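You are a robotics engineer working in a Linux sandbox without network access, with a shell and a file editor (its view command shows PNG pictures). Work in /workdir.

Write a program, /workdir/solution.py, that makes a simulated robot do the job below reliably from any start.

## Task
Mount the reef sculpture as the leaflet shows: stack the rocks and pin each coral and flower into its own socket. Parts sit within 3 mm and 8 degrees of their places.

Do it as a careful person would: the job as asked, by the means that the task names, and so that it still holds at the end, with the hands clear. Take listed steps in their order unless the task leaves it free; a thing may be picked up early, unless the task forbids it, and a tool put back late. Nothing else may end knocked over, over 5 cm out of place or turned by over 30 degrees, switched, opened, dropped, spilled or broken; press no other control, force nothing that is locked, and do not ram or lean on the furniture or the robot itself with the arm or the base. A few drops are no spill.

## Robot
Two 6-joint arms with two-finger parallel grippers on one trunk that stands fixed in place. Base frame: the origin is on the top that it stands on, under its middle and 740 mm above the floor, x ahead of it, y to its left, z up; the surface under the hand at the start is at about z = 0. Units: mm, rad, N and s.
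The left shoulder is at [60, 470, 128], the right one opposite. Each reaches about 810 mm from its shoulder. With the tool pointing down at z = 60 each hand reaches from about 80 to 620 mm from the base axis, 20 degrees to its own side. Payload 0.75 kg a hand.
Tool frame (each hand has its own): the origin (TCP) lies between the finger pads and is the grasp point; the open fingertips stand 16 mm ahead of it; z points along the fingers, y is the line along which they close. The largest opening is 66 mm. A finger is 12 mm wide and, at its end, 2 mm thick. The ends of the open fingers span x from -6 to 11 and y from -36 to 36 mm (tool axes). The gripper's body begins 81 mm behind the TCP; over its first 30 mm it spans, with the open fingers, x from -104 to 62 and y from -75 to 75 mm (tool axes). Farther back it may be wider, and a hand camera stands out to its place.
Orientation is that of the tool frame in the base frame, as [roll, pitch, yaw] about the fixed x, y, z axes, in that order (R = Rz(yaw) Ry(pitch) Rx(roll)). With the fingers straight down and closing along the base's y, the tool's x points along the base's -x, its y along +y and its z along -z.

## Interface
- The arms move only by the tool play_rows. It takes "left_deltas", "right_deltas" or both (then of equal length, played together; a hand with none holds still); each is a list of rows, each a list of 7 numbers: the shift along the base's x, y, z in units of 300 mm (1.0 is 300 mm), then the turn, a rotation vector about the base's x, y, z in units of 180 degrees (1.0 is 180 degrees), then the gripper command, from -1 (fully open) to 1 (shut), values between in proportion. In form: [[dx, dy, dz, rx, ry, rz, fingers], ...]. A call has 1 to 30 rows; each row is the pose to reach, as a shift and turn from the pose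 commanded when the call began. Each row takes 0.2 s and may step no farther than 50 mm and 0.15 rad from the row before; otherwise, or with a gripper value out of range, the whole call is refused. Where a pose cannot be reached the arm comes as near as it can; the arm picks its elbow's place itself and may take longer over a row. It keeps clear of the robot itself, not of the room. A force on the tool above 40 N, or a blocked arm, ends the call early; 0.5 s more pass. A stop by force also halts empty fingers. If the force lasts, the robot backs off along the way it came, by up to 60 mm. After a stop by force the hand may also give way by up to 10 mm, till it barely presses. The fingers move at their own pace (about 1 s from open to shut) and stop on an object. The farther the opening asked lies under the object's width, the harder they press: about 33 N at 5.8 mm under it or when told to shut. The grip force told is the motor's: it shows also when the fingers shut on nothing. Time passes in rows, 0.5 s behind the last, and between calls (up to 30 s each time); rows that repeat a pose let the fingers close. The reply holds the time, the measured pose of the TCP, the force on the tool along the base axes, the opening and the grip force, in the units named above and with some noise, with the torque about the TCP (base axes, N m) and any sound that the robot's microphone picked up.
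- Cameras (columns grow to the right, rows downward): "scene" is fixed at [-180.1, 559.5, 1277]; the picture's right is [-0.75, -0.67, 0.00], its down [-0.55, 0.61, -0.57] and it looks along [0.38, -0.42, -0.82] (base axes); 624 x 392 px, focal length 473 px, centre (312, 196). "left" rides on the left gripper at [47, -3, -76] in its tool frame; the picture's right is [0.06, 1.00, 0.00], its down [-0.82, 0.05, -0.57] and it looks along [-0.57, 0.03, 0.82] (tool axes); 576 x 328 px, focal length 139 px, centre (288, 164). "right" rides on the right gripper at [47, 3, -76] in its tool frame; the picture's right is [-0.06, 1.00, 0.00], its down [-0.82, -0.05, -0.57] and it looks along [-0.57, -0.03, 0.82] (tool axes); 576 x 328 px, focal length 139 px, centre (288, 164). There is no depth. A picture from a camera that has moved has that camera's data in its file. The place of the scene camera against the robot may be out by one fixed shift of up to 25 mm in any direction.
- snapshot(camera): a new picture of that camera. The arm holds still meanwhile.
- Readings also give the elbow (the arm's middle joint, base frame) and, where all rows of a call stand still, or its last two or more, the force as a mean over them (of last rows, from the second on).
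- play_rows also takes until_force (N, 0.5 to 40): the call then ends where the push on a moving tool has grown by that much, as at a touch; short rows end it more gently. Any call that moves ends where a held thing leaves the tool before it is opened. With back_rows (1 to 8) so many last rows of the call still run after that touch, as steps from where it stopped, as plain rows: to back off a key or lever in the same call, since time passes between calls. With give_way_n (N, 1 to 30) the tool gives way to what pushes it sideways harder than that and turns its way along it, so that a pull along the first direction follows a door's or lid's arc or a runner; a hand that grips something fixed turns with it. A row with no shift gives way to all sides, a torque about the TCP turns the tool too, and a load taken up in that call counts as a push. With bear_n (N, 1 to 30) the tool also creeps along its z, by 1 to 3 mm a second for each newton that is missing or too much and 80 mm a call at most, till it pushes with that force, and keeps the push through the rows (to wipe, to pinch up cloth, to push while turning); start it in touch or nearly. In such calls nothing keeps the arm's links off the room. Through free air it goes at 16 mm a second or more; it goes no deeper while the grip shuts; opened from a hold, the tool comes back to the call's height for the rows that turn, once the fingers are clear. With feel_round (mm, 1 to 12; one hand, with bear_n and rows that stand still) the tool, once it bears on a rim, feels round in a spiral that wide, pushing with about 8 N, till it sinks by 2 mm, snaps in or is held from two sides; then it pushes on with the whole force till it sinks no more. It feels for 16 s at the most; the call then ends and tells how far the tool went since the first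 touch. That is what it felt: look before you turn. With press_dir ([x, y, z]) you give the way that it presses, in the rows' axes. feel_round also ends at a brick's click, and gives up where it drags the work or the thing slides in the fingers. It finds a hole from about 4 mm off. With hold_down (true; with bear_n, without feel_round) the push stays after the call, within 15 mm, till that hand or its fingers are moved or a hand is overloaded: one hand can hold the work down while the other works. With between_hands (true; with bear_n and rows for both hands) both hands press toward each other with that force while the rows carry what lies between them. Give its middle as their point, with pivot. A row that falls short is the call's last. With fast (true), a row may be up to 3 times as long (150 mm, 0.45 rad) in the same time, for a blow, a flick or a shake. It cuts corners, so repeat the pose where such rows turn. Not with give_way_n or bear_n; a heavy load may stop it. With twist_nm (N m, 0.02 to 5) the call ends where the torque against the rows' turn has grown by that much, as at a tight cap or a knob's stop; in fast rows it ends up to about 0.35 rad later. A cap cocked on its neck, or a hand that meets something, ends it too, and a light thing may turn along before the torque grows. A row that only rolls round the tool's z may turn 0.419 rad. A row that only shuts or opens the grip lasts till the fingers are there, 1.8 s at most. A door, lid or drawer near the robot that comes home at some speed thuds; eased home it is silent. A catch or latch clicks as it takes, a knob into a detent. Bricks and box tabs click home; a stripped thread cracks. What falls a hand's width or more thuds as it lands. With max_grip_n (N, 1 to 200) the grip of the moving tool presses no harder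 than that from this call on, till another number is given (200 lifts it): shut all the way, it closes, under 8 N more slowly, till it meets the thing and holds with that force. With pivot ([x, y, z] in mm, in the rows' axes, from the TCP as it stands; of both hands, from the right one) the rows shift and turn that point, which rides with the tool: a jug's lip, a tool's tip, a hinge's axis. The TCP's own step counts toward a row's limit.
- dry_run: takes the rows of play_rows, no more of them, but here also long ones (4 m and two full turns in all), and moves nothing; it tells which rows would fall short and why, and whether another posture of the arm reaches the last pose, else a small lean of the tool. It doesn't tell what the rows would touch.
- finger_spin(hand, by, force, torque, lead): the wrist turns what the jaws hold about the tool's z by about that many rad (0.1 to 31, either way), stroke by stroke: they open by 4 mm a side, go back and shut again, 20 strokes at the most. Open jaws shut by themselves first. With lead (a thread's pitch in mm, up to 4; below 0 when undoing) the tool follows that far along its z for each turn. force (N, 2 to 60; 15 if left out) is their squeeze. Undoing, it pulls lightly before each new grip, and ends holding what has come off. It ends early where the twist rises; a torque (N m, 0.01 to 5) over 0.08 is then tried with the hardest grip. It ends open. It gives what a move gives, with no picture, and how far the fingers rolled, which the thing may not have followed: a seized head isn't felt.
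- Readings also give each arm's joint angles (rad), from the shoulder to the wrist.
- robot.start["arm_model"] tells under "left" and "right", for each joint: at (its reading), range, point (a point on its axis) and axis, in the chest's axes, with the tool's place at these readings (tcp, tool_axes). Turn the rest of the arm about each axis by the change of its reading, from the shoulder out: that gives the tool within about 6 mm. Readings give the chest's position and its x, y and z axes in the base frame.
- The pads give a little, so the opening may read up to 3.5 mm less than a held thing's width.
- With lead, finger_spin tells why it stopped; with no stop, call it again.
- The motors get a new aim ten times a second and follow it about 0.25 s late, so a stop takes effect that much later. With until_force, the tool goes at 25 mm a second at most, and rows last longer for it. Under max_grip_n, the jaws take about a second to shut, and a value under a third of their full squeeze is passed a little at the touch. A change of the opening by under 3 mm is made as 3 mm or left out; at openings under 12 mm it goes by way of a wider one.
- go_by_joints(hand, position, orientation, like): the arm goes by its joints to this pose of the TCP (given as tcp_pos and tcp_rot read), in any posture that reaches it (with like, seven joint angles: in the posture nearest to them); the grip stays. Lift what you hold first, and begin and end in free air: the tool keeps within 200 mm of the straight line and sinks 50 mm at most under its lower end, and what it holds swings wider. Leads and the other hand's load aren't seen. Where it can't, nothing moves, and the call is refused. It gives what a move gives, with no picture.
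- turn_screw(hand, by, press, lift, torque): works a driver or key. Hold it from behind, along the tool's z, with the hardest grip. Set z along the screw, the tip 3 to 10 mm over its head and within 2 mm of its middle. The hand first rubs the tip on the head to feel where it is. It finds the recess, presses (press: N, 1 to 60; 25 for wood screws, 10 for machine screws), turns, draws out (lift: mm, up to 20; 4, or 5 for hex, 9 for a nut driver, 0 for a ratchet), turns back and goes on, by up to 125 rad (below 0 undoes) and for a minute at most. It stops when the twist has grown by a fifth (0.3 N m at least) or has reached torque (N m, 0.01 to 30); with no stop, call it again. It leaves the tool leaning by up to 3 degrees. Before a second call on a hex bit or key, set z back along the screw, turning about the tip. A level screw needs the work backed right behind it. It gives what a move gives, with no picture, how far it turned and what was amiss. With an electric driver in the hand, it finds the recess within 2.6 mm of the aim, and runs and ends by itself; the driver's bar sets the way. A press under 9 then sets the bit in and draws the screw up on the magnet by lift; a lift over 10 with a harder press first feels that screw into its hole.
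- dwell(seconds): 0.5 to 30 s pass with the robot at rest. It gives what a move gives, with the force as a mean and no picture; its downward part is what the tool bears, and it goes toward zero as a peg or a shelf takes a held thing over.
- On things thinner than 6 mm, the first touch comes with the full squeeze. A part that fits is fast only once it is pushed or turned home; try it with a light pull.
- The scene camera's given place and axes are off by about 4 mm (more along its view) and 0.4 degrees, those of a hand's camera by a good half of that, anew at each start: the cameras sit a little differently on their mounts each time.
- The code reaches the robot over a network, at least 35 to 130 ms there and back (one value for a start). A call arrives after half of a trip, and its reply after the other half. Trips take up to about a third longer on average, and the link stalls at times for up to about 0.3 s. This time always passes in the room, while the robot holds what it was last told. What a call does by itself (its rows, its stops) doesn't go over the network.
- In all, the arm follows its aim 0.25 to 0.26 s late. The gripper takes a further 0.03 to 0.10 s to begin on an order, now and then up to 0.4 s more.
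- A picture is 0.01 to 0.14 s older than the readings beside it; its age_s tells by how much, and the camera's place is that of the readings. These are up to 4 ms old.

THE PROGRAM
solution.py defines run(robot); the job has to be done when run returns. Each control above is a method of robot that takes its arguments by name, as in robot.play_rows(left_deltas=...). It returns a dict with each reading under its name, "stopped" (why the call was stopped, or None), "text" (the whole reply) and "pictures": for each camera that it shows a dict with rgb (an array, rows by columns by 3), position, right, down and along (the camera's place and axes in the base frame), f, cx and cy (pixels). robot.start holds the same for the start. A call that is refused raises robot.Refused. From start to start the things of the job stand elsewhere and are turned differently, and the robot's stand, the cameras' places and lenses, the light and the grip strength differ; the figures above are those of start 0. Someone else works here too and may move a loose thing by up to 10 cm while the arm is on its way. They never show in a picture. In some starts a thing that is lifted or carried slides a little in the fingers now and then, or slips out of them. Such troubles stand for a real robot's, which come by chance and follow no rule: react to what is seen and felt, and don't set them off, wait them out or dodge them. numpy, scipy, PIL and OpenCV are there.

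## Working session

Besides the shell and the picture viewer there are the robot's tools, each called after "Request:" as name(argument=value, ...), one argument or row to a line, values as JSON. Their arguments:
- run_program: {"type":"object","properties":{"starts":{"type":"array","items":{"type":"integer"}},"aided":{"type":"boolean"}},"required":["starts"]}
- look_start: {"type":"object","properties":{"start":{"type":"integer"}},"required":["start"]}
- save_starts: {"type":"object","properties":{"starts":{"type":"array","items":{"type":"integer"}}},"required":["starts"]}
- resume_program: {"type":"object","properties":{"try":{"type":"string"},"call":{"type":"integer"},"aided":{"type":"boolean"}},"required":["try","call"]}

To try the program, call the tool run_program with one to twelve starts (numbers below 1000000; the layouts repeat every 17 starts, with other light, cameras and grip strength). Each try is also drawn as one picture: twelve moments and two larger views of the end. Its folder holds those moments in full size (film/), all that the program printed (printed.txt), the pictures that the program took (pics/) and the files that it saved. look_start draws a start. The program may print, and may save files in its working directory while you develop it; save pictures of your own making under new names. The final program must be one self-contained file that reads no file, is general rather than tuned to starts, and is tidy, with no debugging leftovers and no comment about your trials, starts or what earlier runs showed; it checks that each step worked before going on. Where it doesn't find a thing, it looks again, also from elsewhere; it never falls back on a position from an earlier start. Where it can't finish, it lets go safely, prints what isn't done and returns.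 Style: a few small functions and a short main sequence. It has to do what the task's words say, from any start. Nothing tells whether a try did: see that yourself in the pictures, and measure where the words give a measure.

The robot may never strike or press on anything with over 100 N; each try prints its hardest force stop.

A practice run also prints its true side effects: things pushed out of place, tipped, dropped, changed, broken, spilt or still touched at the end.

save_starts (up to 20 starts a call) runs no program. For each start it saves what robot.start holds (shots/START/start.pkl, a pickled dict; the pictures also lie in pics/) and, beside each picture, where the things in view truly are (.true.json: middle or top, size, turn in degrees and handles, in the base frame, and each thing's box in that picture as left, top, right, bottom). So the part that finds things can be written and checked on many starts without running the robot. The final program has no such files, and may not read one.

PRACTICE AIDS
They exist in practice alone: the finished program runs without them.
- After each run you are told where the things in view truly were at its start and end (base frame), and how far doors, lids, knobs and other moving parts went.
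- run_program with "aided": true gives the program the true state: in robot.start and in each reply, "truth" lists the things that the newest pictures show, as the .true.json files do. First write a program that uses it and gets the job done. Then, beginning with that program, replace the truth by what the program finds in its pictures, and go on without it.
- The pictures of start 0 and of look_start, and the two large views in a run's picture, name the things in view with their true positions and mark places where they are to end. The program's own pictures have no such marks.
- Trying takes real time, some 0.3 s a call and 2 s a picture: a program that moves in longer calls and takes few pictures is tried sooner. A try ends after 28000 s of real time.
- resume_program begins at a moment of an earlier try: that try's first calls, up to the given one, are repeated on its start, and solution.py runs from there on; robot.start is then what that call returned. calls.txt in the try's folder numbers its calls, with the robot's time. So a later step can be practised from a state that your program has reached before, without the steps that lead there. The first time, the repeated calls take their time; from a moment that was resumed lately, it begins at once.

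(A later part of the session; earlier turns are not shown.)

```bash
cd /workdir; ls; wc -l src/*; cat build.sh; cat exp/wrap.py; cat src/00* src/10_arm.py
```

```text
be.py
be2.py
be3.py
bias.py
build.sh
cal.npy
cal1.py
cal2.py
core.py
dev.py
drift.py
e1.py
ed.py
exp
fith.py
fric.py
fric2.py
fric3.py
g1.py
g2.py
hy.py
hy2.py
learn.py
logs
m1.py
m2.py
m3.py
m4.py
m5.py
m6.py
m7.py
mont.py
off.py
old
p1.py
p2.py
p3.py
p4.py
p5.py
p6.py
pics
replay.py
runs
seg.sh
shots
show.sh
solution.py
src
start0
t1.py
t10.py
t11.py
t12.py
t13.py
t14.py
t15.py
t2.py
t3.py
t4.py
t5.py
t6.py
t7.py
t8.py
t9.py
tr.py
traj.py
v
  249 src/10_arm.py
  155 src/20_view.py
   89 src/30_find.py
   79 src/32_solid.py
  172 src/35_rock.py
  182 src/40_part.py
   72 src/45_leaflet.py
  122 src/50_scene.py
  212 src/60_plan.py
  259 src/70_act.py
  112 src/90_main.py
 1703 total
#!/bin/bash
cd /workdir; cat src/[0-9]*.py > core.py
if [ "$1" = dev ]; then cat core.py exp/wrap.py > solution.py; fi
if [ "$1" = final ]; then grep -v '#D$' core.py > solution.py; fi


# ---- development wrapper
import pickle, sys, os, time as _time, traceback
np.set_printoptions(precision=1, suppress=True, linewidth=200)
class Log:
    now = 0.0
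    count = 0
    def __init__(s, robot):
        s.r = robot; s.Refused = robot.Refused; s.start = robot.start
        s.f = open("log.pkl", "wb"); s.put("start", {}, robot.start)
    def put(s, name, kw, reply):
        r = dict(reply)
        r["pictures"] = {k: {**p, "rgb": cv2.imencode(".png", np.ascontiguousarray(p["rgb"], np.uint8))[1]} for k, p in (r.get("pictures") or {}).items()}
        pickle.dump((name, kw, r), s.f); s.f.flush()
    def __getattr__(s, name):
        def f(**kw):
            Log.count += 1
            try: r = getattr(s.r, name)(**kw)
            except s.Refused as e:
                s.put(name, kw, {"refused": str(e)}); raise
            Log.now = r.get("time", Log.now); s.put(name, kw, r); return r
        return f
def note(*a):
    print(f"[{Log.count} {Log.now:.0f}s]", *[round(float(x), 2) if isinstance(x, (float, np.floating)) else x for x in a])
_run = run
def run(robot):
    old = sys.stdout; sys.stdout = open("out.txt", "w", buffering=1)
    try: _run(Log(robot))
    except Exception: traceback.print_exc(file=sys.stdout)
    sys.stdout = old
    print("".join(open("out.txt").readlines()[-3:])[-400:])
def dump(scene):
    things = [*scene.rocks, *scene.parts] + [a.held for a in scene.arms if a.held and a.held not in scene.parts and a.held not in scene.rocks]
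    ix = lambda t: None if t is None else things.index(t)
    d = dict(things=[(t.name, t.place, t.axes, t.mounted) for t in things],
             arms=[{**{k: v for k, v in vars(a).items() if k not in ("robot", "held")}, "held": ix(a.held)} for a in scene.arms],
             seats=[(s.name, scene.rocks.index(s.rock), s.point, ix(s.thing)) for s in scene.seats],
             solids={k: [vars(s) for s in getattr(scene, k)] for k in ("furniture", "boards", "leaflet")})
    with open("scenes.pkl", "ab") as f: pickle.dump((Log.count, d), f)
"""Mounts the reef sculpture: the rocks first, then each coral and flower as the leaflet shows.

The arms calibrate themselves on a survey of the table.  Each thing is then measured again from
close by, gripped, measured in the hand, set into its place and checked there.
Lengths are in mm, angles in rad, both in the robot's base frame unless told otherwise.
"""
from contextlib import suppress
from copy import copy
from itertools import product

import cv2
import numpy as np
from scipy.optimize import linear_sum_assignment
from scipy.sparse import coo_matrix
from scipy.sparse.csgraph import connected_components
from scipy.spatial.transform import Rotation

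UP = np.array([0.0, 0.0, 1.0])
DEG = np.pi / 180
norm = np.linalg.norm


class Trouble(Exception):
    """A step did not work; the caller looks again and tries anew."""


# ---------------------------------------------------------------- geometry

def rot_z(a):
    c, s = np.cos(a), np.sin(a)
    return np.array([[c, -s, 0], [s, c, 0], [0, 0, 1]])


def rot_y(a):
    c, s = np.cos(a), np.sin(a)
    return np.array([[c, 0, s], [0, 1, 0], [-s, 0, c]])


def turned(vector):
    return Rotation.from_rotvec(vector).as_matrix()


def turn_of(matrix):
    return Rotation.from_matrix(matrix).as_rotvec()


def unit(v):
    return v / norm(v, axis=-1, keepdims=True)


def heading(v):
    return np.arctan2(v[1], v[0])


def tool(yaw, pitch):
    """Fingers down, closing level, their tips swung by pitch towards the heading yaw."""
    return rot_z(yaw) @ rot_y(np.pi - pitch)


def adjust(misfit, size, rounds=6, start=None):
    """Robust Gauss-Newton.  Misfits are in units of their noise, unknowns of their prior spread."""
    x = np.zeros(size) if start is None else start
    for _ in range(rounds):
        r = misfit(x)
        slope = np.stack([(misfit(x + 1e-3 * e) - r) * 1e3 for e in np.eye(size)], 1)
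        weighted = slope.T / (1 + r * r / 2)
        x = x - np.linalg.solve(weighted @ slope + np.eye(size), weighted @ r + x)
    return x


# ---------------------------------------------------------------- the arms

UPPER, FORE, HAND, BEND = 305.9, 300.0, 199.7, 0.1957
LOWEST = np.array([-2.9, -1.7, 0.4, -2.0, 0.25, -2.95])
HIGHEST = np.array([2.9, 1.15, 3.0, 2.0, 2.1, 2.95])
# Spread of an arm's errors: joint zeros, shift and tilt of its foot, shift and turn of its camera.
SPREAD = np.r_[[0.05] * 6, 6, 6, 4, 0.01, 0.01, [2.5] * 3, [0.004] * 3]
WIDE = 66.0
# Points of the hand (tool frame), and how far the robot keeps them from the rim of the arm's foot.
KEEP_OFF = np.array([(1, 37, -7, 60), (1, -37, -7, 60), (-1, 34, -77, 88), (-1, -34, -77, 88), (-104, 0, -115, 63)])


def forward(q):
    """TCP (from the shoulder) and tool axes at these joint angles."""
    waist = rot_z(q[0])
    forearm = waist @ rot_y(q[1] + q[2])
    axes = forearm @ rot_z(q[3]) @ rot_y(q[4]) @ rot_z(q[5])
    return waist @ rot_y(q[1] + BEND) @ UP * UPPER + forearm[:, 2] * FORE + axes[:, 2] * HAND, axes


def inverse(place, axes):
    """Joint angles for a TCP (from the shoulder) and tool axes; out of reach, the arm is straight."""
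    wrist = place - axes[:, 2] * HAND
    span = min(norm(wrist), UPPER + FORE - 0.01)
    lean = np.arctan2(norm(wrist[:2]), wrist[2])
    upper = lean - np.arccos((UPPER ** 2 + span ** 2 - FORE ** 2) / (2 * UPPER * span))
    fore = lean + np.arccos((FORE ** 2 + span ** 2 - UPPER ** 2) / (2 * FORE * span))
    m = (rot_z(heading(wrist)) @ rot_y(fore)).T @ axes
    return np.array([heading(wrist), upper - BEND, fore - upper + BEND, np.arctan2(m[1, 2], m[0, 2]),
                     np.arccos(np.clip(m[2, 2], -1, 1)), np.arctan2(m[2, 1], -m[2, 0])])


def legroom(q):
    """How far the hand is from where the robot would keep it off the arm's own foot."""
    place, axes = forward(q)
    points = place + KEEP_OFF[:, :3] @ axes.T
    return (np.hypot(np.maximum(norm(points[:, :2], axis=1) - 73, 0), points[:, 2] + 68) - KEEP_OFF[:, 3]).min()


def allowed(q):
    return bool((q > LOWEST).all() and (q < HIGHEST).all() and (q[2] < 2.2 or legroom(q) > -3))


def droop(q):
    """How far the joints' aim has to lead them to bear the arm's weight."""
    return np.array([0, -0.036 * norm(forward(q)[0][:2]), -9.5, -3 * np.sin(q[3]), 0, 0]) / 1000


def friction(q, way):
    """How far the joints trail their aim when they have turned this way."""
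    return np.tanh(way / [1.2, 3, 4, 3, 3, 3] * 1000) * [4.5, 0.021 * norm(forward(q)[0][:2]), 6.5, 1, 1.2, 3] / 1000


class Arm:
    def __init__(self, robot, side):
        self.robot, self.side = robot, side
        self.sign = 1 if side == "left" else -1
        self.shoulder = np.array([60.0, 470.0 * self.sign, 128.0])
        self.errors = np.zeros(len(SPREAD))
        self.opening = WIDE
        self.held = self.hold = self.origin = None    # what it holds, its pose in the tool frame and where it was
        self.bias = np.zeros(3)    # what slow moves have learnt to add to their goal
        self.failed = []    # readings that could not be reached, or at which a grip did not work
        place, axes = self.read(robot.start)
        eye, sight = camera_of(robot.start["pictures"][side])
        self.mount = axes.T @ (eye - place), axes.T @ sight
        self.aim = self.q

    def read(self, reply):
        place = np.array(reply[self.side + "_tcp_pos"], float)
        axes = Rotation.from_euler("xyz", reply[self.side + "_tcp_rot"]).as_matrix()
        self.q = inverse(place - self.shoulder, axes)
        self.width = reply[self.side + "_gripper_width"]
        return place, axes

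    def pose(self, q=None, errors=None):
        """Where the tool truly is at these readings."""
        e = self.errors if errors is None else errors
        place, axes = forward((self.q if q is None else q) + e[:6])
        tilt = turned([e[9], e[10], 0])
        return self.shoulder + e[6:9] + tilt @ place, tilt @ axes

    def lens(self, errors=None):
        """Place and axes of the hand's camera in the tool frame."""
        e = self.errors if errors is None else errors
        return self.mount[0] + e[11:14], turned(e[14:17]) @ self.mount[1]

    def joints(self, place, axes):
        """The readings at which the tool truly has this pose."""
        e = self.errors
        tilt = turned([e[9], e[10], 0])
        return inverse(tilt.T @ (place - self.shoulder - e[6:9]), tilt.T @ axes) - e[:6]

    def anchor(self, rise=0.0):
        """Gives the arm an absolute aim, from which later rows are counted."""
        self.aim = self.q + droop(self.q)
        place, axes = forward(self.aim)
        for up in (rise, rise + 15):
            with suppress(self.robot.Refused):
                self.read(self.robot.go_by_joints(
                    hand=self.side, position=(place + up * UP + self.shoulder).tolist(),
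                    orientation=Rotation.from_matrix(axes).as_euler("xyz").tolist()))
                self.aim = inverse(place + up * UP, axes)
                return

    def play(self, aims):
        """Plays joint aims as rows."""
        for first in range(0, len(aims), 30):
            place, axes = forward(self.aim)
            batch = aims[first:first + 30]
            rows = [np.r_[(p - place) / 300, turn_of(r @ axes.T) / np.pi, 1 - 2 * self.opening / WIDE].tolist()
                    for p, r in map(forward, batch)]
            try:
                reply = self.robot.play_rows(**{self.side + "_deltas": rows})
            except self.robot.Refused as refusal:
                self.anchor()
                raise Trouble(str(refusal)) from refusal
            self.read(reply)
            self.aim = batch[-1]
            if reply["stopped"] or norm(forward(self.aim)[0] - forward(self.q)[0]) > 45:
                self.anchor(rise=6)
                raise Trouble(f"the {self.side} arm was stopped: {reply['stopped']}")
            if "out of reach" in reply["text"]:
                note("      short", reply["text"].split("out of reach")[1][30:130])  #D
                self.anchor()
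                if abs(aims[-1] - self.q).max() > 0.08:
                    self.failed.append(aims[-1])
                    raise Trouble(f"the {self.side} arm cannot take that posture")
                return

    def travel(self, stations, pace=40.0):
        """Goes briskly through these readings."""
        aims = [self.aim]
        for q in stations:
            start, goal = aims[-1], q + droop(q)
            for count in range(1, 200):
                steps = np.linspace(start, goal, count + 1)
                poses = [forward(a) for a in steps]
                if all(norm(b[0] - a[0]) < pace and np.trace(b[1] @ a[1].T) > 1 + 2 * np.cos(0.135)
                       for a, b in zip(poses, poses[1:])):
                    break
            aims += list(steps[1:])
        self.play(aims[1:] + aims[-1:])
        self.bias = np.zeros(3)

    def creep(self, place, axes, pace=4.0):
        """Goes slowly and straight, each joint's aim leading it by its friction; returns the miss."""
        goal = self.joints(place + self.bias, axes)
        lead = droop(goal) + friction(goal, self.joints(place, axes) - self.q)
        length = max(norm(place - self.pose()[0]), 100 * norm(turn_of(axes @ self.pose()[1].T)))
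        steps = np.linspace(self.q, goal, int(length / pace) + 2) + lead
        self.play([*steps[1:], steps[-1]])
        return self.pose()[0] - place

    def settle(self, place, axes, within=1.0):
        """Comes down to a pose in legs, each making up for the miss of the last; returns the miss."""
        high = self.pose()[0][2] - place[2]
        for rest in [rest for rest in (0.5 * high, 0.2 * high) if rest > 3] + [0, 0, 0]:
            miss = self.creep(place + min(rest, self.pose()[0][2] - place[2]) * UP, axes)
            if not rest and norm(miss[:2]) < within and miss[2] < 2 * within:
                break
            self.bias -= np.clip(miss, -4, 4) * [0.6, 0.6, 0.4]
        return self.pose()[0] - place

    def has_failed(self, q):
        return sum(abs(q - failed).max() < 0.3 for failed in self.failed)

    def ease(self):
        """Stops pressing on what the tool touches."""
        self.play([self.q + droop(self.q)] * 2)

    def grip(self, opening):
        self.opening = opening
        self.play([self.aim] * 2)

    def look(self):
        return View(self, self.robot.snapshot(camera=self.side)["pictures"][self.side])

cat: 'src/00*': No such file or directory
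```

```bash
cd /workdir; cat src/20_view.py src/30_find.py src/32_solid.py src/35_rock.py
```

```text
# ---------------------------------------------------------------- pictures

def camera_of(picture):
    axes = np.column_stack([picture["right"], picture["down"], picture["along"]])
    return np.array(picture["position"], float), Rotation.from_matrix(axes).as_matrix()


class View:
    """A picture of a hand's camera, with the readings at which it was taken."""

    def __init__(self, arm, picture):
        self.arm, self.rgb, self.focal = arm, np.ascontiguousarray(picture["rgb"], np.uint8), picture["f"]
        self.centre = np.array([picture["cx"], picture["cy"]]) - 0.5
        eye, sight = camera_of(picture)
        axes = sight @ arm.mount[1].T
        self.q = inverse(eye - axes @ arm.mount[0] - arm.shoulder, axes)
        self.width = arm.width
        self.update()

    def camera(self, errors=None):
        (place, axes), (eye, sight) = self.arm.pose(self.q, errors), self.arm.lens(errors)
        return place + axes @ eye, axes @ sight

    def update(self):
        """Takes up the arm's calibration and masks the fingers."""
        self.tool = place, axes = self.arm.pose(self.q)
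        self.eye, self.sight = self.camera()
        self.clear = np.ones(self.rgb.shape[:2], np.uint8)
        self.clear[-48:] = 0
        for side in (-1, 1):
            for piece in (FINGER_OUTLINE[:4], FINGER_OUTLINE[2:]):
                corners = (piece + [0, self.width / 2, 0]) * [1, side, 1]
                outline = cv2.convexHull(self.pixels(place + corners @ axes.T).astype(np.int32))
                cv2.fillConvexPoly(self.clear, outline, 0)

    def pixels(self, points):
        local = (points - self.eye) @ self.sight
        return local[..., :2] / np.maximum(local[..., 2:], 1.0) * self.focal + self.centre

    def rays(self, pixels):
        flat = (pixels - self.centre) / self.focal
        return unit(np.concatenate([flat, np.ones_like(flat[..., :1])], -1)) @ self.sight.T

    def sample(self, points):
        """The colours at a grid of points, and which of them are in sight."""
        at = self.pixels(points).astype(np.float32)
        return (cv2.remap(self.rgb, at, None, cv2.INTER_CUBIC, borderMode=cv2.BORDER_REPLICATE),
                cv2.remap(self.clear, at, None, cv2.INTER_NEAREST) > 0)


FINGER_OUTLINE = np.array([[11, -2, 18], [-6, -2, 18], [17, 22, -30], [-14, -2, -30], [17, -2, -30],
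                           [26, 50, -48], [26, 50, -72], [-25, 50, -60], [-25, -2, -60], [5, -2, -62]], float)


def grid(centre, half, step):
    """A level rectangle of points around a centre; rows run along x."""
    x, y = np.meshgrid(*(np.arange(-h, h + step / 2, step) for h in half * np.ones(2)), indexing="ij")
    return np.dstack([x, y, 0 * x]) + centre


# ---------------------------------------------------------------- calibration

TABLE_TOP, PLATE_TOP, BOARD_TOP, BASE_TOP, MIDDLE_HEIGHT = 0.0, 12.0, 20.0, 42.0, 32.8
LEVELS = np.array([TABLE_TOP, BOARD_TOP, BASE_TOP, BOARD_TOP + MIDDLE_HEIGHT])


def features(view):
    """SIFT features of the picture as seen from above: places, rays, looks and headings."""
    ground = grid(np.r_[view.eye[:2], 30], 1.6 * (view.eye[2] - 30), 1.75)
    colours, seen = view.sample(ground)
    x, y, w, h = cv2.boundingRect(seen.astype(np.uint8))
    ground, grey, seen = (a[y:y + h, x:x + w] for a in (ground, colours[..., 1], seen))
    spots, looks = cv2.SIFT_create(contrastThreshold=0.01).detectAndCompute(
        np.ascontiguousarray(grey), cv2.erode(seen.astype(np.uint8), np.ones((7, 7))))
    small = [k for k, s in enumerate(spots) if s.size < 11]
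    places = ground[0, 0] + np.array([[spots[k].pt[1] - 0.25, spots[k].pt[0] - 0.25, 0] for k in small]) * 1.75
    return (places, unit(places - view.eye) @ view.sight, np.sqrt(looks[small] / looks[small].sum(1)[:, None]),
            np.array([spots[k].angle for k in small]) * DEG)


def matches(found):
    """Pairs of features, numbered through all pictures, that show the same spot."""
    first = np.cumsum([0] + [len(f[0]) for f in found])
    pairs = []
    for i, a in enumerate(found):
        for j, b in enumerate(found[:i]):
            likeness, rows = a[2] @ b[2].T, np.arange(len(a[2]))
            best = likeness.argmax(1)
            gap = 1 - likeness[rows, best]
            likeness[rows, best] = 0
            good = ((gap < 0.6 * (1 - likeness.max(1))) & (gap < 0.09) & (norm(a[0] - b[0][best], axis=1) < 80)
                    & (np.cos(a[3] - b[3][best]) > 0.9))
            pairs.append(np.c_[first[i] + rows, first[j] + best][good])
    return np.vstack(pairs)


def crossings(eyes, rays, track, weights):
    """For each track, the point nearest to all its rays."""
    across = (np.eye(3) - rays[:, :, None] * rays[:, None]) * weights[:, None, None]
    total = coo_matrix((np.ones(len(track)), (track, np.arange(len(track))))).tocsr()
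    return np.linalg.solve((total @ across.reshape(-1, 9)).reshape(-1, 3, 3) + 1e-12 * np.eye(3),
                           (total @ (across @ eyes[:, :, None])[..., 0])[..., None])[..., 0]


def calibrate(arms, views):
    """Finds the arms' errors such that all pictures agree on the spots that they share."""
    found = [features(v) for v in views]
    pairs = matches(found)
    owner = np.repeat(np.arange(len(views)), [len(f[0]) for f in found])
    local = np.vstack([f[1] for f in found])

    def lines(x):
        errors = x.reshape(len(arms), -1) * SPREAD
        eyes, sights = map(np.array, zip(*(v.camera(errors[arms.index(v.arm)]) for v in views)))
        return lambda k: (eyes[owner[k]], (sights[owner[k]] @ local[k, :, None])[..., 0])

    def skew(x, among):
        (eye_a, a), (eye_b, b) = map(lines(x), among.T)
        n, m = np.cross(eye_a - eye_b, a), np.cross(eye_a - eye_b, b)
        return (n * b).sum(1) / np.sqrt((n * n + m * m).sum(1) + 1e-9)

    def bundle(x, spots, track, weights):
        eyes, rays = lines(x)(spots)
        points = crossings(eyes, rays, track, weights)
        return points, np.cross(unit(points[track] - eyes), rays), norm(points[track] - eyes, axis=1)

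    x = np.zeros(len(arms) * len(SPREAD))
    for noise in (0.02, 0.003):
        x = adjust(lambda x: skew(x, pairs[::4]) / noise, len(x), 4, x)
    pairs = pairs[abs(skew(x, pairs)) < 0.004]
    label = connected_components(coo_matrix((np.ones(len(pairs)), pairs.T), (len(local),) * 2), False)[1]
    sound = np.ones(len(local), bool)
    for _ in range(2):
        spots = np.flatnonzero(sound & (np.bincount(label, sound)[label] >= 3))
        track = np.unique(label[spots], return_inverse=True)[1]
        points, _, ranges = bundle(x, spots, track, np.ones(len(spots)))
        rise = max(np.arange(-14, 14, 0.5), key=lambda r: (abs(points[:, 2:] + r - LEVELS) < 1.5).sum())
        level = LEVELS[abs(points[:, 2:] + rise - LEVELS).argmin(1)]
        flat = abs(points[:, 2] + rise - level) < 3

        def misfit(x):
            moved, off, _ = bundle(x, spots, track, ranges ** -2.0)
            return np.r_[off.ravel() / 0.0015, (moved[:, 2] - level)[flat]]

        x = adjust(misfit, len(x), 4, x)
        off = norm(bundle(x, spots, track, ranges ** -2.0)[1], axis=1)
        sound[spots[off > 0.005]] = False
    if len(spots) < 500 or np.median(off) > 0.003:
        raise Trouble("the pictures do not agree on where the cameras are")
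    for arm, errors in zip(arms, x.reshape(len(arms), -1) * SPREAD):
        arm.errors = errors
    for view in views:
        view.update()


# ---------------------------------------------------------------- finding things by colour

TINTS = {"rose": "red", "coral": "red", "dahlia": "yellow", "frill": "green", "sponge": "blue", "lily": "white"}


def ramp(x, low, high):
    return np.clip((x - low) / (high - low), 0, 1)


def chroma(rgb, grey):
    """Redness, blueness and brightness as log ratios to the camera's grey."""
    level = np.log((rgb + np.float32(6)) / np.float32(grey + 6))
    return level[..., 0] - level[..., 1], level[..., 2] - level[..., 1], level[..., 1]


def tinted(rgb, grey, tint):
    """How far each pixel has this tint rather than that of wood or rock (0 to 1)."""
    red, blue, light = chroma(rgb, grey)
    purple = 0.75 * red + 0.66 * blue
    if tint == "red":
        return ramp(purple, 0.12, 0.36)
    if tint == "green":
        return ramp(np.minimum(0.05 - red, -purple), 0.06, 0.3)
    if tint == "blue":
        return ramp(np.minimum(blue, -red), 0.03, 0.25)
    if tint == "yellow":
        return ramp(np.minimum(-blue - 0.3 + 2 * np.minimum(red - 0.1, 0), -purple), 0.1, 0.34)
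    return ramp(np.hypot(red, blue), 0.14, 0.07) * ramp(light, -0.9, -0.6)


def standing_out(rgb, grey):
    """How far each pixel is paler, lighter or far darker than what lies behind it (0 to 1)."""
    (red, blue, light), behind = chroma(rgb, grey), chroma(cv2.medianBlur(rgb, 41), grey)
    paler = 1 - (np.hypot(red, blue) + 0.03) / (np.hypot(*behind[:2]) + 0.03)
    shade = np.maximum(ramp(light - behind[2], 0.2, 0.5), ramp(behind[2] - light, 0.6, 0.95))
    return np.maximum(ramp(paler, 0.22, 0.5), shade) * ramp(paler, -0.9, -0.4)


def brassy(rgb, grey):
    """How far each pixel belongs to something narrow and brass-coloured (0 to 1)."""
    narrow = cv2.morphologyEx(np.log(rgb[..., 2] + np.float32(25)), cv2.MORPH_BLACKHAT, np.ones((8, 8)))
    red, blue, _ = chroma(rgb, grey)
    return ramp(narrow, 0.1, 0.4) * ramp(-blue, 0.15, 0.4) * ramp(red, -0.05, 0.05) * ramp(red, 0.75, 0.55)


def blobs(view, tint):
    """Ray, angular width and pinkness of each whole patch of this tint."""
    mask = (tinted(view.rgb, view.arm.grey, tint) > 0.5).astype(np.uint8)
    count, label = cv2.connectedComponents(cv2.morphologyEx(mask, cv2.MORPH_CLOSE, np.ones((3, 3))))
    cut = set(label[cv2.erode(view.clear, np.ones((3, 3)), borderValue=0) == 0])
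    area = np.bincount(label.ravel())
    for k in range(1, count):
        if k not in cut and 20 < area[k] < 6000:
            rows, columns = np.nonzero(label == k)
            rays = view.rays(np.c_[columns, rows])
            weight = (rays @ view.sight[:, 2]) ** 3 / view.focal ** 2
            red, blue, _ = chroma(view.rgb[rows, columns], view.arm.grey)
            yield unit(weight @ rays), 2 * np.sqrt(weight.sum() / np.pi), np.median(blue[red >= np.median(red)])


def coloured_spots(views, least=3):
    """Kind and place of each small coloured thing on which enough pictures agree."""
    spots = []
    for tint in dict.fromkeys(TINTS.values()):
        seen = [(k, *blob) for k, view in enumerate(views) for blob in blobs(view, tint)]
        if len(seen) < 2:
            continue
        owner, rays, widths, pinkness = map(np.array, zip(*seen))
        eyes = np.array([v.eye for v in views])[owner]
        a, b = np.nonzero((owner[:, None] < owner) & (rays @ rays.T < 0.98)
                          & (abs(((eyes[:, None] - eyes) * unit(np.cross(rays[:, None], rays) + 1e-9)).sum(2)) < 5))
        if len(a) == 0:
            continue
        both = np.r_[a, b]
        points = crossings(eyes[both], rays[both], np.tile(np.arange(len(a)), 2), np.ones(len(both)))
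        points = points[((points > [-60, -620, 0]) & (points < [780, 620, 330])).all(1)]
        depth = points @ rays.T - (eyes * rays).sum(1)
        off = norm(points[:, None] - eyes - depth[..., None] * rays, axis=2)
        votes = (off < 7) * (depth * widths > 14) * (depth * widths < 48) * (1 - off / 14)
        while len(points) and (votes > 0).sum(1).max() >= least:
            best = (votes.sum(1) * ((votes > 0).sum(1) >= least)).argmax()
            k = np.flatnonzero(votes[best])
            place = crossings(eyes[k], rays[k], 0 * k, depth[best, k] ** -2.0)[0]
            kind = next(name for name in TINTS if TINTS[name] == tint)
            spots.append(("coral" if tint == "red" and np.median(pinkness[k]) < 0.04 else kind, place, len(k)))
            votes[:, (off[best] < 18) & (depth[best] > 0)] = 0
    return spots


# ---------------------------------------------------------------- room that things take up

class Solid:
    """A box under a point, its upright edges rounded."""

    def __init__(self, top, axes, half, height, rounding=0.0):
        self.centre, self.axes = np.asarray(top) - axes[:, 2] * height / 2, axes
        self.half, self.rounding = np.r_[half, height / 2], rounding

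    def gap(self, points):
        out = abs((points - self.centre) @ self.axes) - self.half
        x, y = out[..., 0] + self.rounding, out[..., 1] + self.rounding
        side = np.hypot(np.maximum(x, 0), np.maximum(y, 0)) + np.minimum(np.maximum(x, y), 0) - self.rounding
        return np.where((side > 0) & (out[..., 2] > 0), np.hypot(side, out[..., 2]), np.maximum(side, out[..., 2]))

    def rim(self):
        """Points along its upper and lower edge."""
        way = np.c_[AROUND[::2], 0 * AROUND[::2, 0]]
        points = np.sign(way) * (self.half - self.rounding) + way * self.rounding
        return self.centre + np.vstack([points + self.half * UP, points - self.half * UP]) @ self.axes.T


def column(top, axes, radius, height):
    return Solid(top, axes, (radius, radius), height, radius)


def ground_under(solids, point):
    """The height of the highest top below a point."""
    drop = point - np.arange(0, point[2] + 30, 0.25)[:, None] * UP
    return drop[(np.min([s.gap(drop) for s in solids], 0) <= 0).argmax(), 2]


AROUND = np.array([[np.cos(a), np.sin(a)] for a in np.arange(32) * np.pi / 16])
PAD = np.array([1.0, 0.0, 7.0])    # where the fingers take hold, in the tool frame


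class Thing:
    """A rock or a part, with its pose."""
    place, axes, mounted = None, np.eye(3), False

    def at(self, point):
        return self.place + point @ self.axes.T

    @property
    def pose(self):
        return self.place, self.axes

    @pose.setter
    def pose(self, pose):
        self.place, self.axes = pose

    def moved(self, pose):
        other = copy(self)
        other.pose = pose
        return other

    @staticmethod
    def hold(yaw, pitch, height):
        """Its pose in the tool frame when it is gripped from this side and at this height."""
        axes = tool(yaw, pitch).T
        return PAD - axes[:, 2] * height, axes


def within(frame, pose):
    """A pose as seen from a frame."""
    return (pose[0] - frame[0]) @ frame[1], frame[1].T @ pose[1]


def beyond(frame, pose):
    """Undoes within."""
    return frame[0] + frame[1] @ pose[0], frame[1] @ pose[1]


def holder(pose, hold):
    """The tool's pose that puts a held thing at this pose."""
    axes = pose[1] @ hold[1].T
    return pose[0] - axes @ hold[0], axes


# ---------------------------------------------------------------- finding rocks by their socket rings

def mirrored(*corners):
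    return np.array(sorted({(x * a, y * b, 0.0) for x, y in corners for a in (1, -1) for b in (1, -1)}))


class Rock(Thing):
    """Its pose is that of the middle of its top."""
    turns = [0.0]

    def holds(self):
        return [self.hold(yaw * DEG, pitch * DEG, self.grip) for yaw in range(0, 360, 15) for pitch in (10, 20, 30, 38)]

    def solids(self):
        return [Solid(self.place, self.axes, self.half, self.height, min(self.half))]

    def middle(self):
        return self.place

    def refit(self, scene, views, spread):
        """Refines its pose; tells whether it is there."""
        return fit_rings(views, self, spread) >= min(2, len(self.sockets))


class Base(Rock):
    name, half, height = "base", (104, 126), BASE_TOP - PLATE_TOP
    sockets = mirrored((0, 111), (52.9, 90), (85.6, 34.3))
    label = np.array([-99, -110, -height])

    def solids(self):
        return super().solids() + [Solid(self.at(-self.height * UP), self.axes, (113, 137), PLATE_TOP),
                                   Solid(self.at(12 * UP), self.axes, (6, 40), 12, 6)]


class MiddleRock(Rock):
    """Gripped by the dowel on its top; sits on the two pins of the base."""
    name, half, height, width, grip, entry = "middle rock", (62, 78), MIDDLE_HEIGHT, 24, 13.5, 12.0
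    sockets = mirrored((0, 64.1), (43.8, 35.8))

    def solids(self):
        return super().solids() + [column(self.at(18 * UP), self.axes, 11, 18)]


class PeakRock(Rock):
    name, half, height, width, grip, entry = "peak rock", (27, 27), 37.0, 54, -13.0, 18.0
    sockets = np.zeros((1, 3))


def in_range(view, plane, reach):
    """The slices of a level grid that lie within this reach of a camera."""
    return tuple(slice(*np.searchsorted(line, [at - reach, at + reach]))
                 for line, at in ((plane[:, 0, 0], view.eye[0]), (plane[0, :, 1], view.eye[1])))


def ring_likeness(views, plane):
    """How much each point of a level grid looks like the middle of a dark-centred ring."""
    step = norm(plane[1, 0] - plane[0, 0])
    x, y, _ = grid(0, step * round(9 / step), step).T
    radius = np.hypot(x, y)
    inner = ramp(radius, 6.4, 5.6) + 1.5 * ramp(radius, 3.4, 2.6)
    around = [ramp(radius, 6.6, 7.2) * ramp(radius, 9.0, 8.4) * side for side in
              (x >= abs(y), -x >= abs(y), y >= abs(x), -y >= abs(x))]
    total, weights = np.zeros(plane.shape[:2]), np.zeros(plane.shape[:2])
    for view in views:
        near = in_range(view, plane, 240)
        distance = norm(plane[near] - view.eye, axis=2)
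        weight = ramp((view.eye[2] - plane[0, 0, 2]) / distance, 0.35, 0.7) * ramp(distance, 330, 130)
        if weight.any():
            colours, seen = view.sample(plane[near])
            blue = np.log(colours[..., 2] + np.float32(25))
            middle, *rim = (cv2.filter2D(blue, -1, k / k.sum()) for k in (inner, *around))
            weight *= cv2.erode(seen.astype(np.uint8), np.ones(radius.shape))
            total[near] += weight * np.clip(np.min(rim, 0) - middle, -0.1, 0.8)
            weights[near] += weight
    return total / (weights + 0.02)


def ring_near(views, guess, reach=4.0):
    """The middle of the ring near this point, or None."""
    plane = grid(guess, reach + 9, 0.5)
    score = ring_likeness(views, plane)[18:-18, 18:-18]
    i, j = np.unravel_index(score.argmax(), score.shape)
    if score[i, j] < 0.12 or min(i, j) == 0 or max(i, j) == len(score) - 1:
        return None
    weight = np.maximum(score - 0.7 * score[i, j], 0)
    return np.tensordot(weight, plane[18:-18, 18:-18], 2) / weight.sum()


def overhead(views, plane, measure):
    """The mean of a measure of colour at each point of a level grid, over the pictures from above it."""
    total, count = np.zeros(plane.shape[:2]), np.zeros(plane.shape[:2])
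    for view in views:
        reach = 1.5 * (view.eye[2] - plane[0, 0, 2])
        near = in_range(view, plane, reach)
        if plane[near].size:
            colours, seen = view.sample(plane[near])
            seen &= norm(plane[near][..., :2] - view.eye[:2], axis=2) < reach
            total[near] += seen * measure(colours, view.arm.grey)
            count[near] += seen
    return total / np.maximum(count, 1)


def best_layout(score, plane, marks, yaws, signs=None):
    """Mean score, place and axes where this layout of marks lies best on a map."""
    step = norm(plane[1, 0] - plane[0, 0])
    signs = np.ones(len(marks)) if signs is None else signs
    rim = int(norm(marks, axis=1).max() / step) + 2
    score = np.pad(np.float32(score), rim)
    best = (-1.0, None, None)
    for yaw in yaws:
        steps = np.rint(marks @ rot_z(yaw).T / step).astype(int)
        mean = sum(score[rim + i:i - rim, rim + j:j - rim] * float(s) for (i, j, _), s in zip(steps, signs)) / len(steps)
        i, j = np.unravel_index(mean.argmax(), mean.shape)
        if mean[i, j] > best[0]:
            best = mean[i, j], plane[i, j], rot_z(yaw)
    return best


def fit_rings(views, rock, spread):
    """Refines a rock's pose, given the spread of its shift and turn.  Returns how many rings agree."""
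    reach = max(4.0, np.round(2.5 * spread[:3, :3].max()))
    seen = [(k, view.eye, ring_near([view], rock.at(s), reach)) for view in views for k, s in enumerate(rock.sockets)]
    seen = [(k, eye, unit(ring - eye)) for k, eye, ring in seen if ring is not None]
    if not seen:
        return 0
    which, eyes, rays = map(np.array, zip(*seen))

    def pose(x):
        shift, turn = (spread @ x).reshape(2, 3)
        return rock.place + shift, turned(turn) @ rock.axes

    def misfit(x):
        place, axes = pose(x)
        return np.cross(place + rock.sockets[which] @ axes.T - eyes, rays).ravel()

    x = adjust(lambda x: misfit(x) / 0.3, 6, start=adjust(lambda x: misfit(x) / 2, 6, 3))
    agreeing = len(set(which[norm(misfit(x).reshape(-1, 3), axis=1) < 1.2]))
    rock.place, rock.axes = pose(x)
    return agreeing


def table_map(height, step):
    return grid([360, 0, height], (400, 620), step)


def find_rock(views, rock, floors, spots=(), taken=()):
    """Searches the table for a rock on one of these floors.  A part that stands in a socket counts as its ring."""
    found = []
    for floor in floors:
        plane = table_map(floor + rock.height, 1.0)
        score = cv2.dilate(np.clip(ring_likeness(views, plane), 0, 0.3), np.ones((3, 3)))[::2, ::2]
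        plane = plane[::2, ::2]
        if len(rock.sockets) == 1:
            stone = overhead(views, plane, lambda rgb, grey: tinted(rgb, grey, "white"))
            score *= ramp(cv2.blur(stone, (17, 17)), 0.2, 0.6)
        for _, place, _ in spots:
            if 5 < place[2] - plane[0, 0, 2] < 30:
                score = np.maximum(score, 0.25 * ramp(norm(plane[..., :2] - place[:2], axis=2), 10, 0))
        for ring in taken:
            score[norm(plane - ring, axis=2) < 24] = 0
        yaws = np.arange(-90, 90, 1.0) * DEG if len(rock.sockets) > 1 else [0.0]
        found.append(best_layout(cv2.GaussianBlur(score, (0, 0), 0.6), plane, rock.sockets, yaws))
        if found[-1][0] > 0.26:
            break
    score, place, axes = max(found, key=lambda f: f[0])
    if score < 0.12:
        raise Trouble(f"the {rock.name} is not in sight")
    rock.pose = place, axes
    fit_rings(views, rock, np.diag([2, 2, 1, 0.004, 0.004, 0.02]))
    note(rock.name, [round(float(f[0]), 2) for f in found], rock.place, turn_of(rock.axes) / DEG)  #D
```

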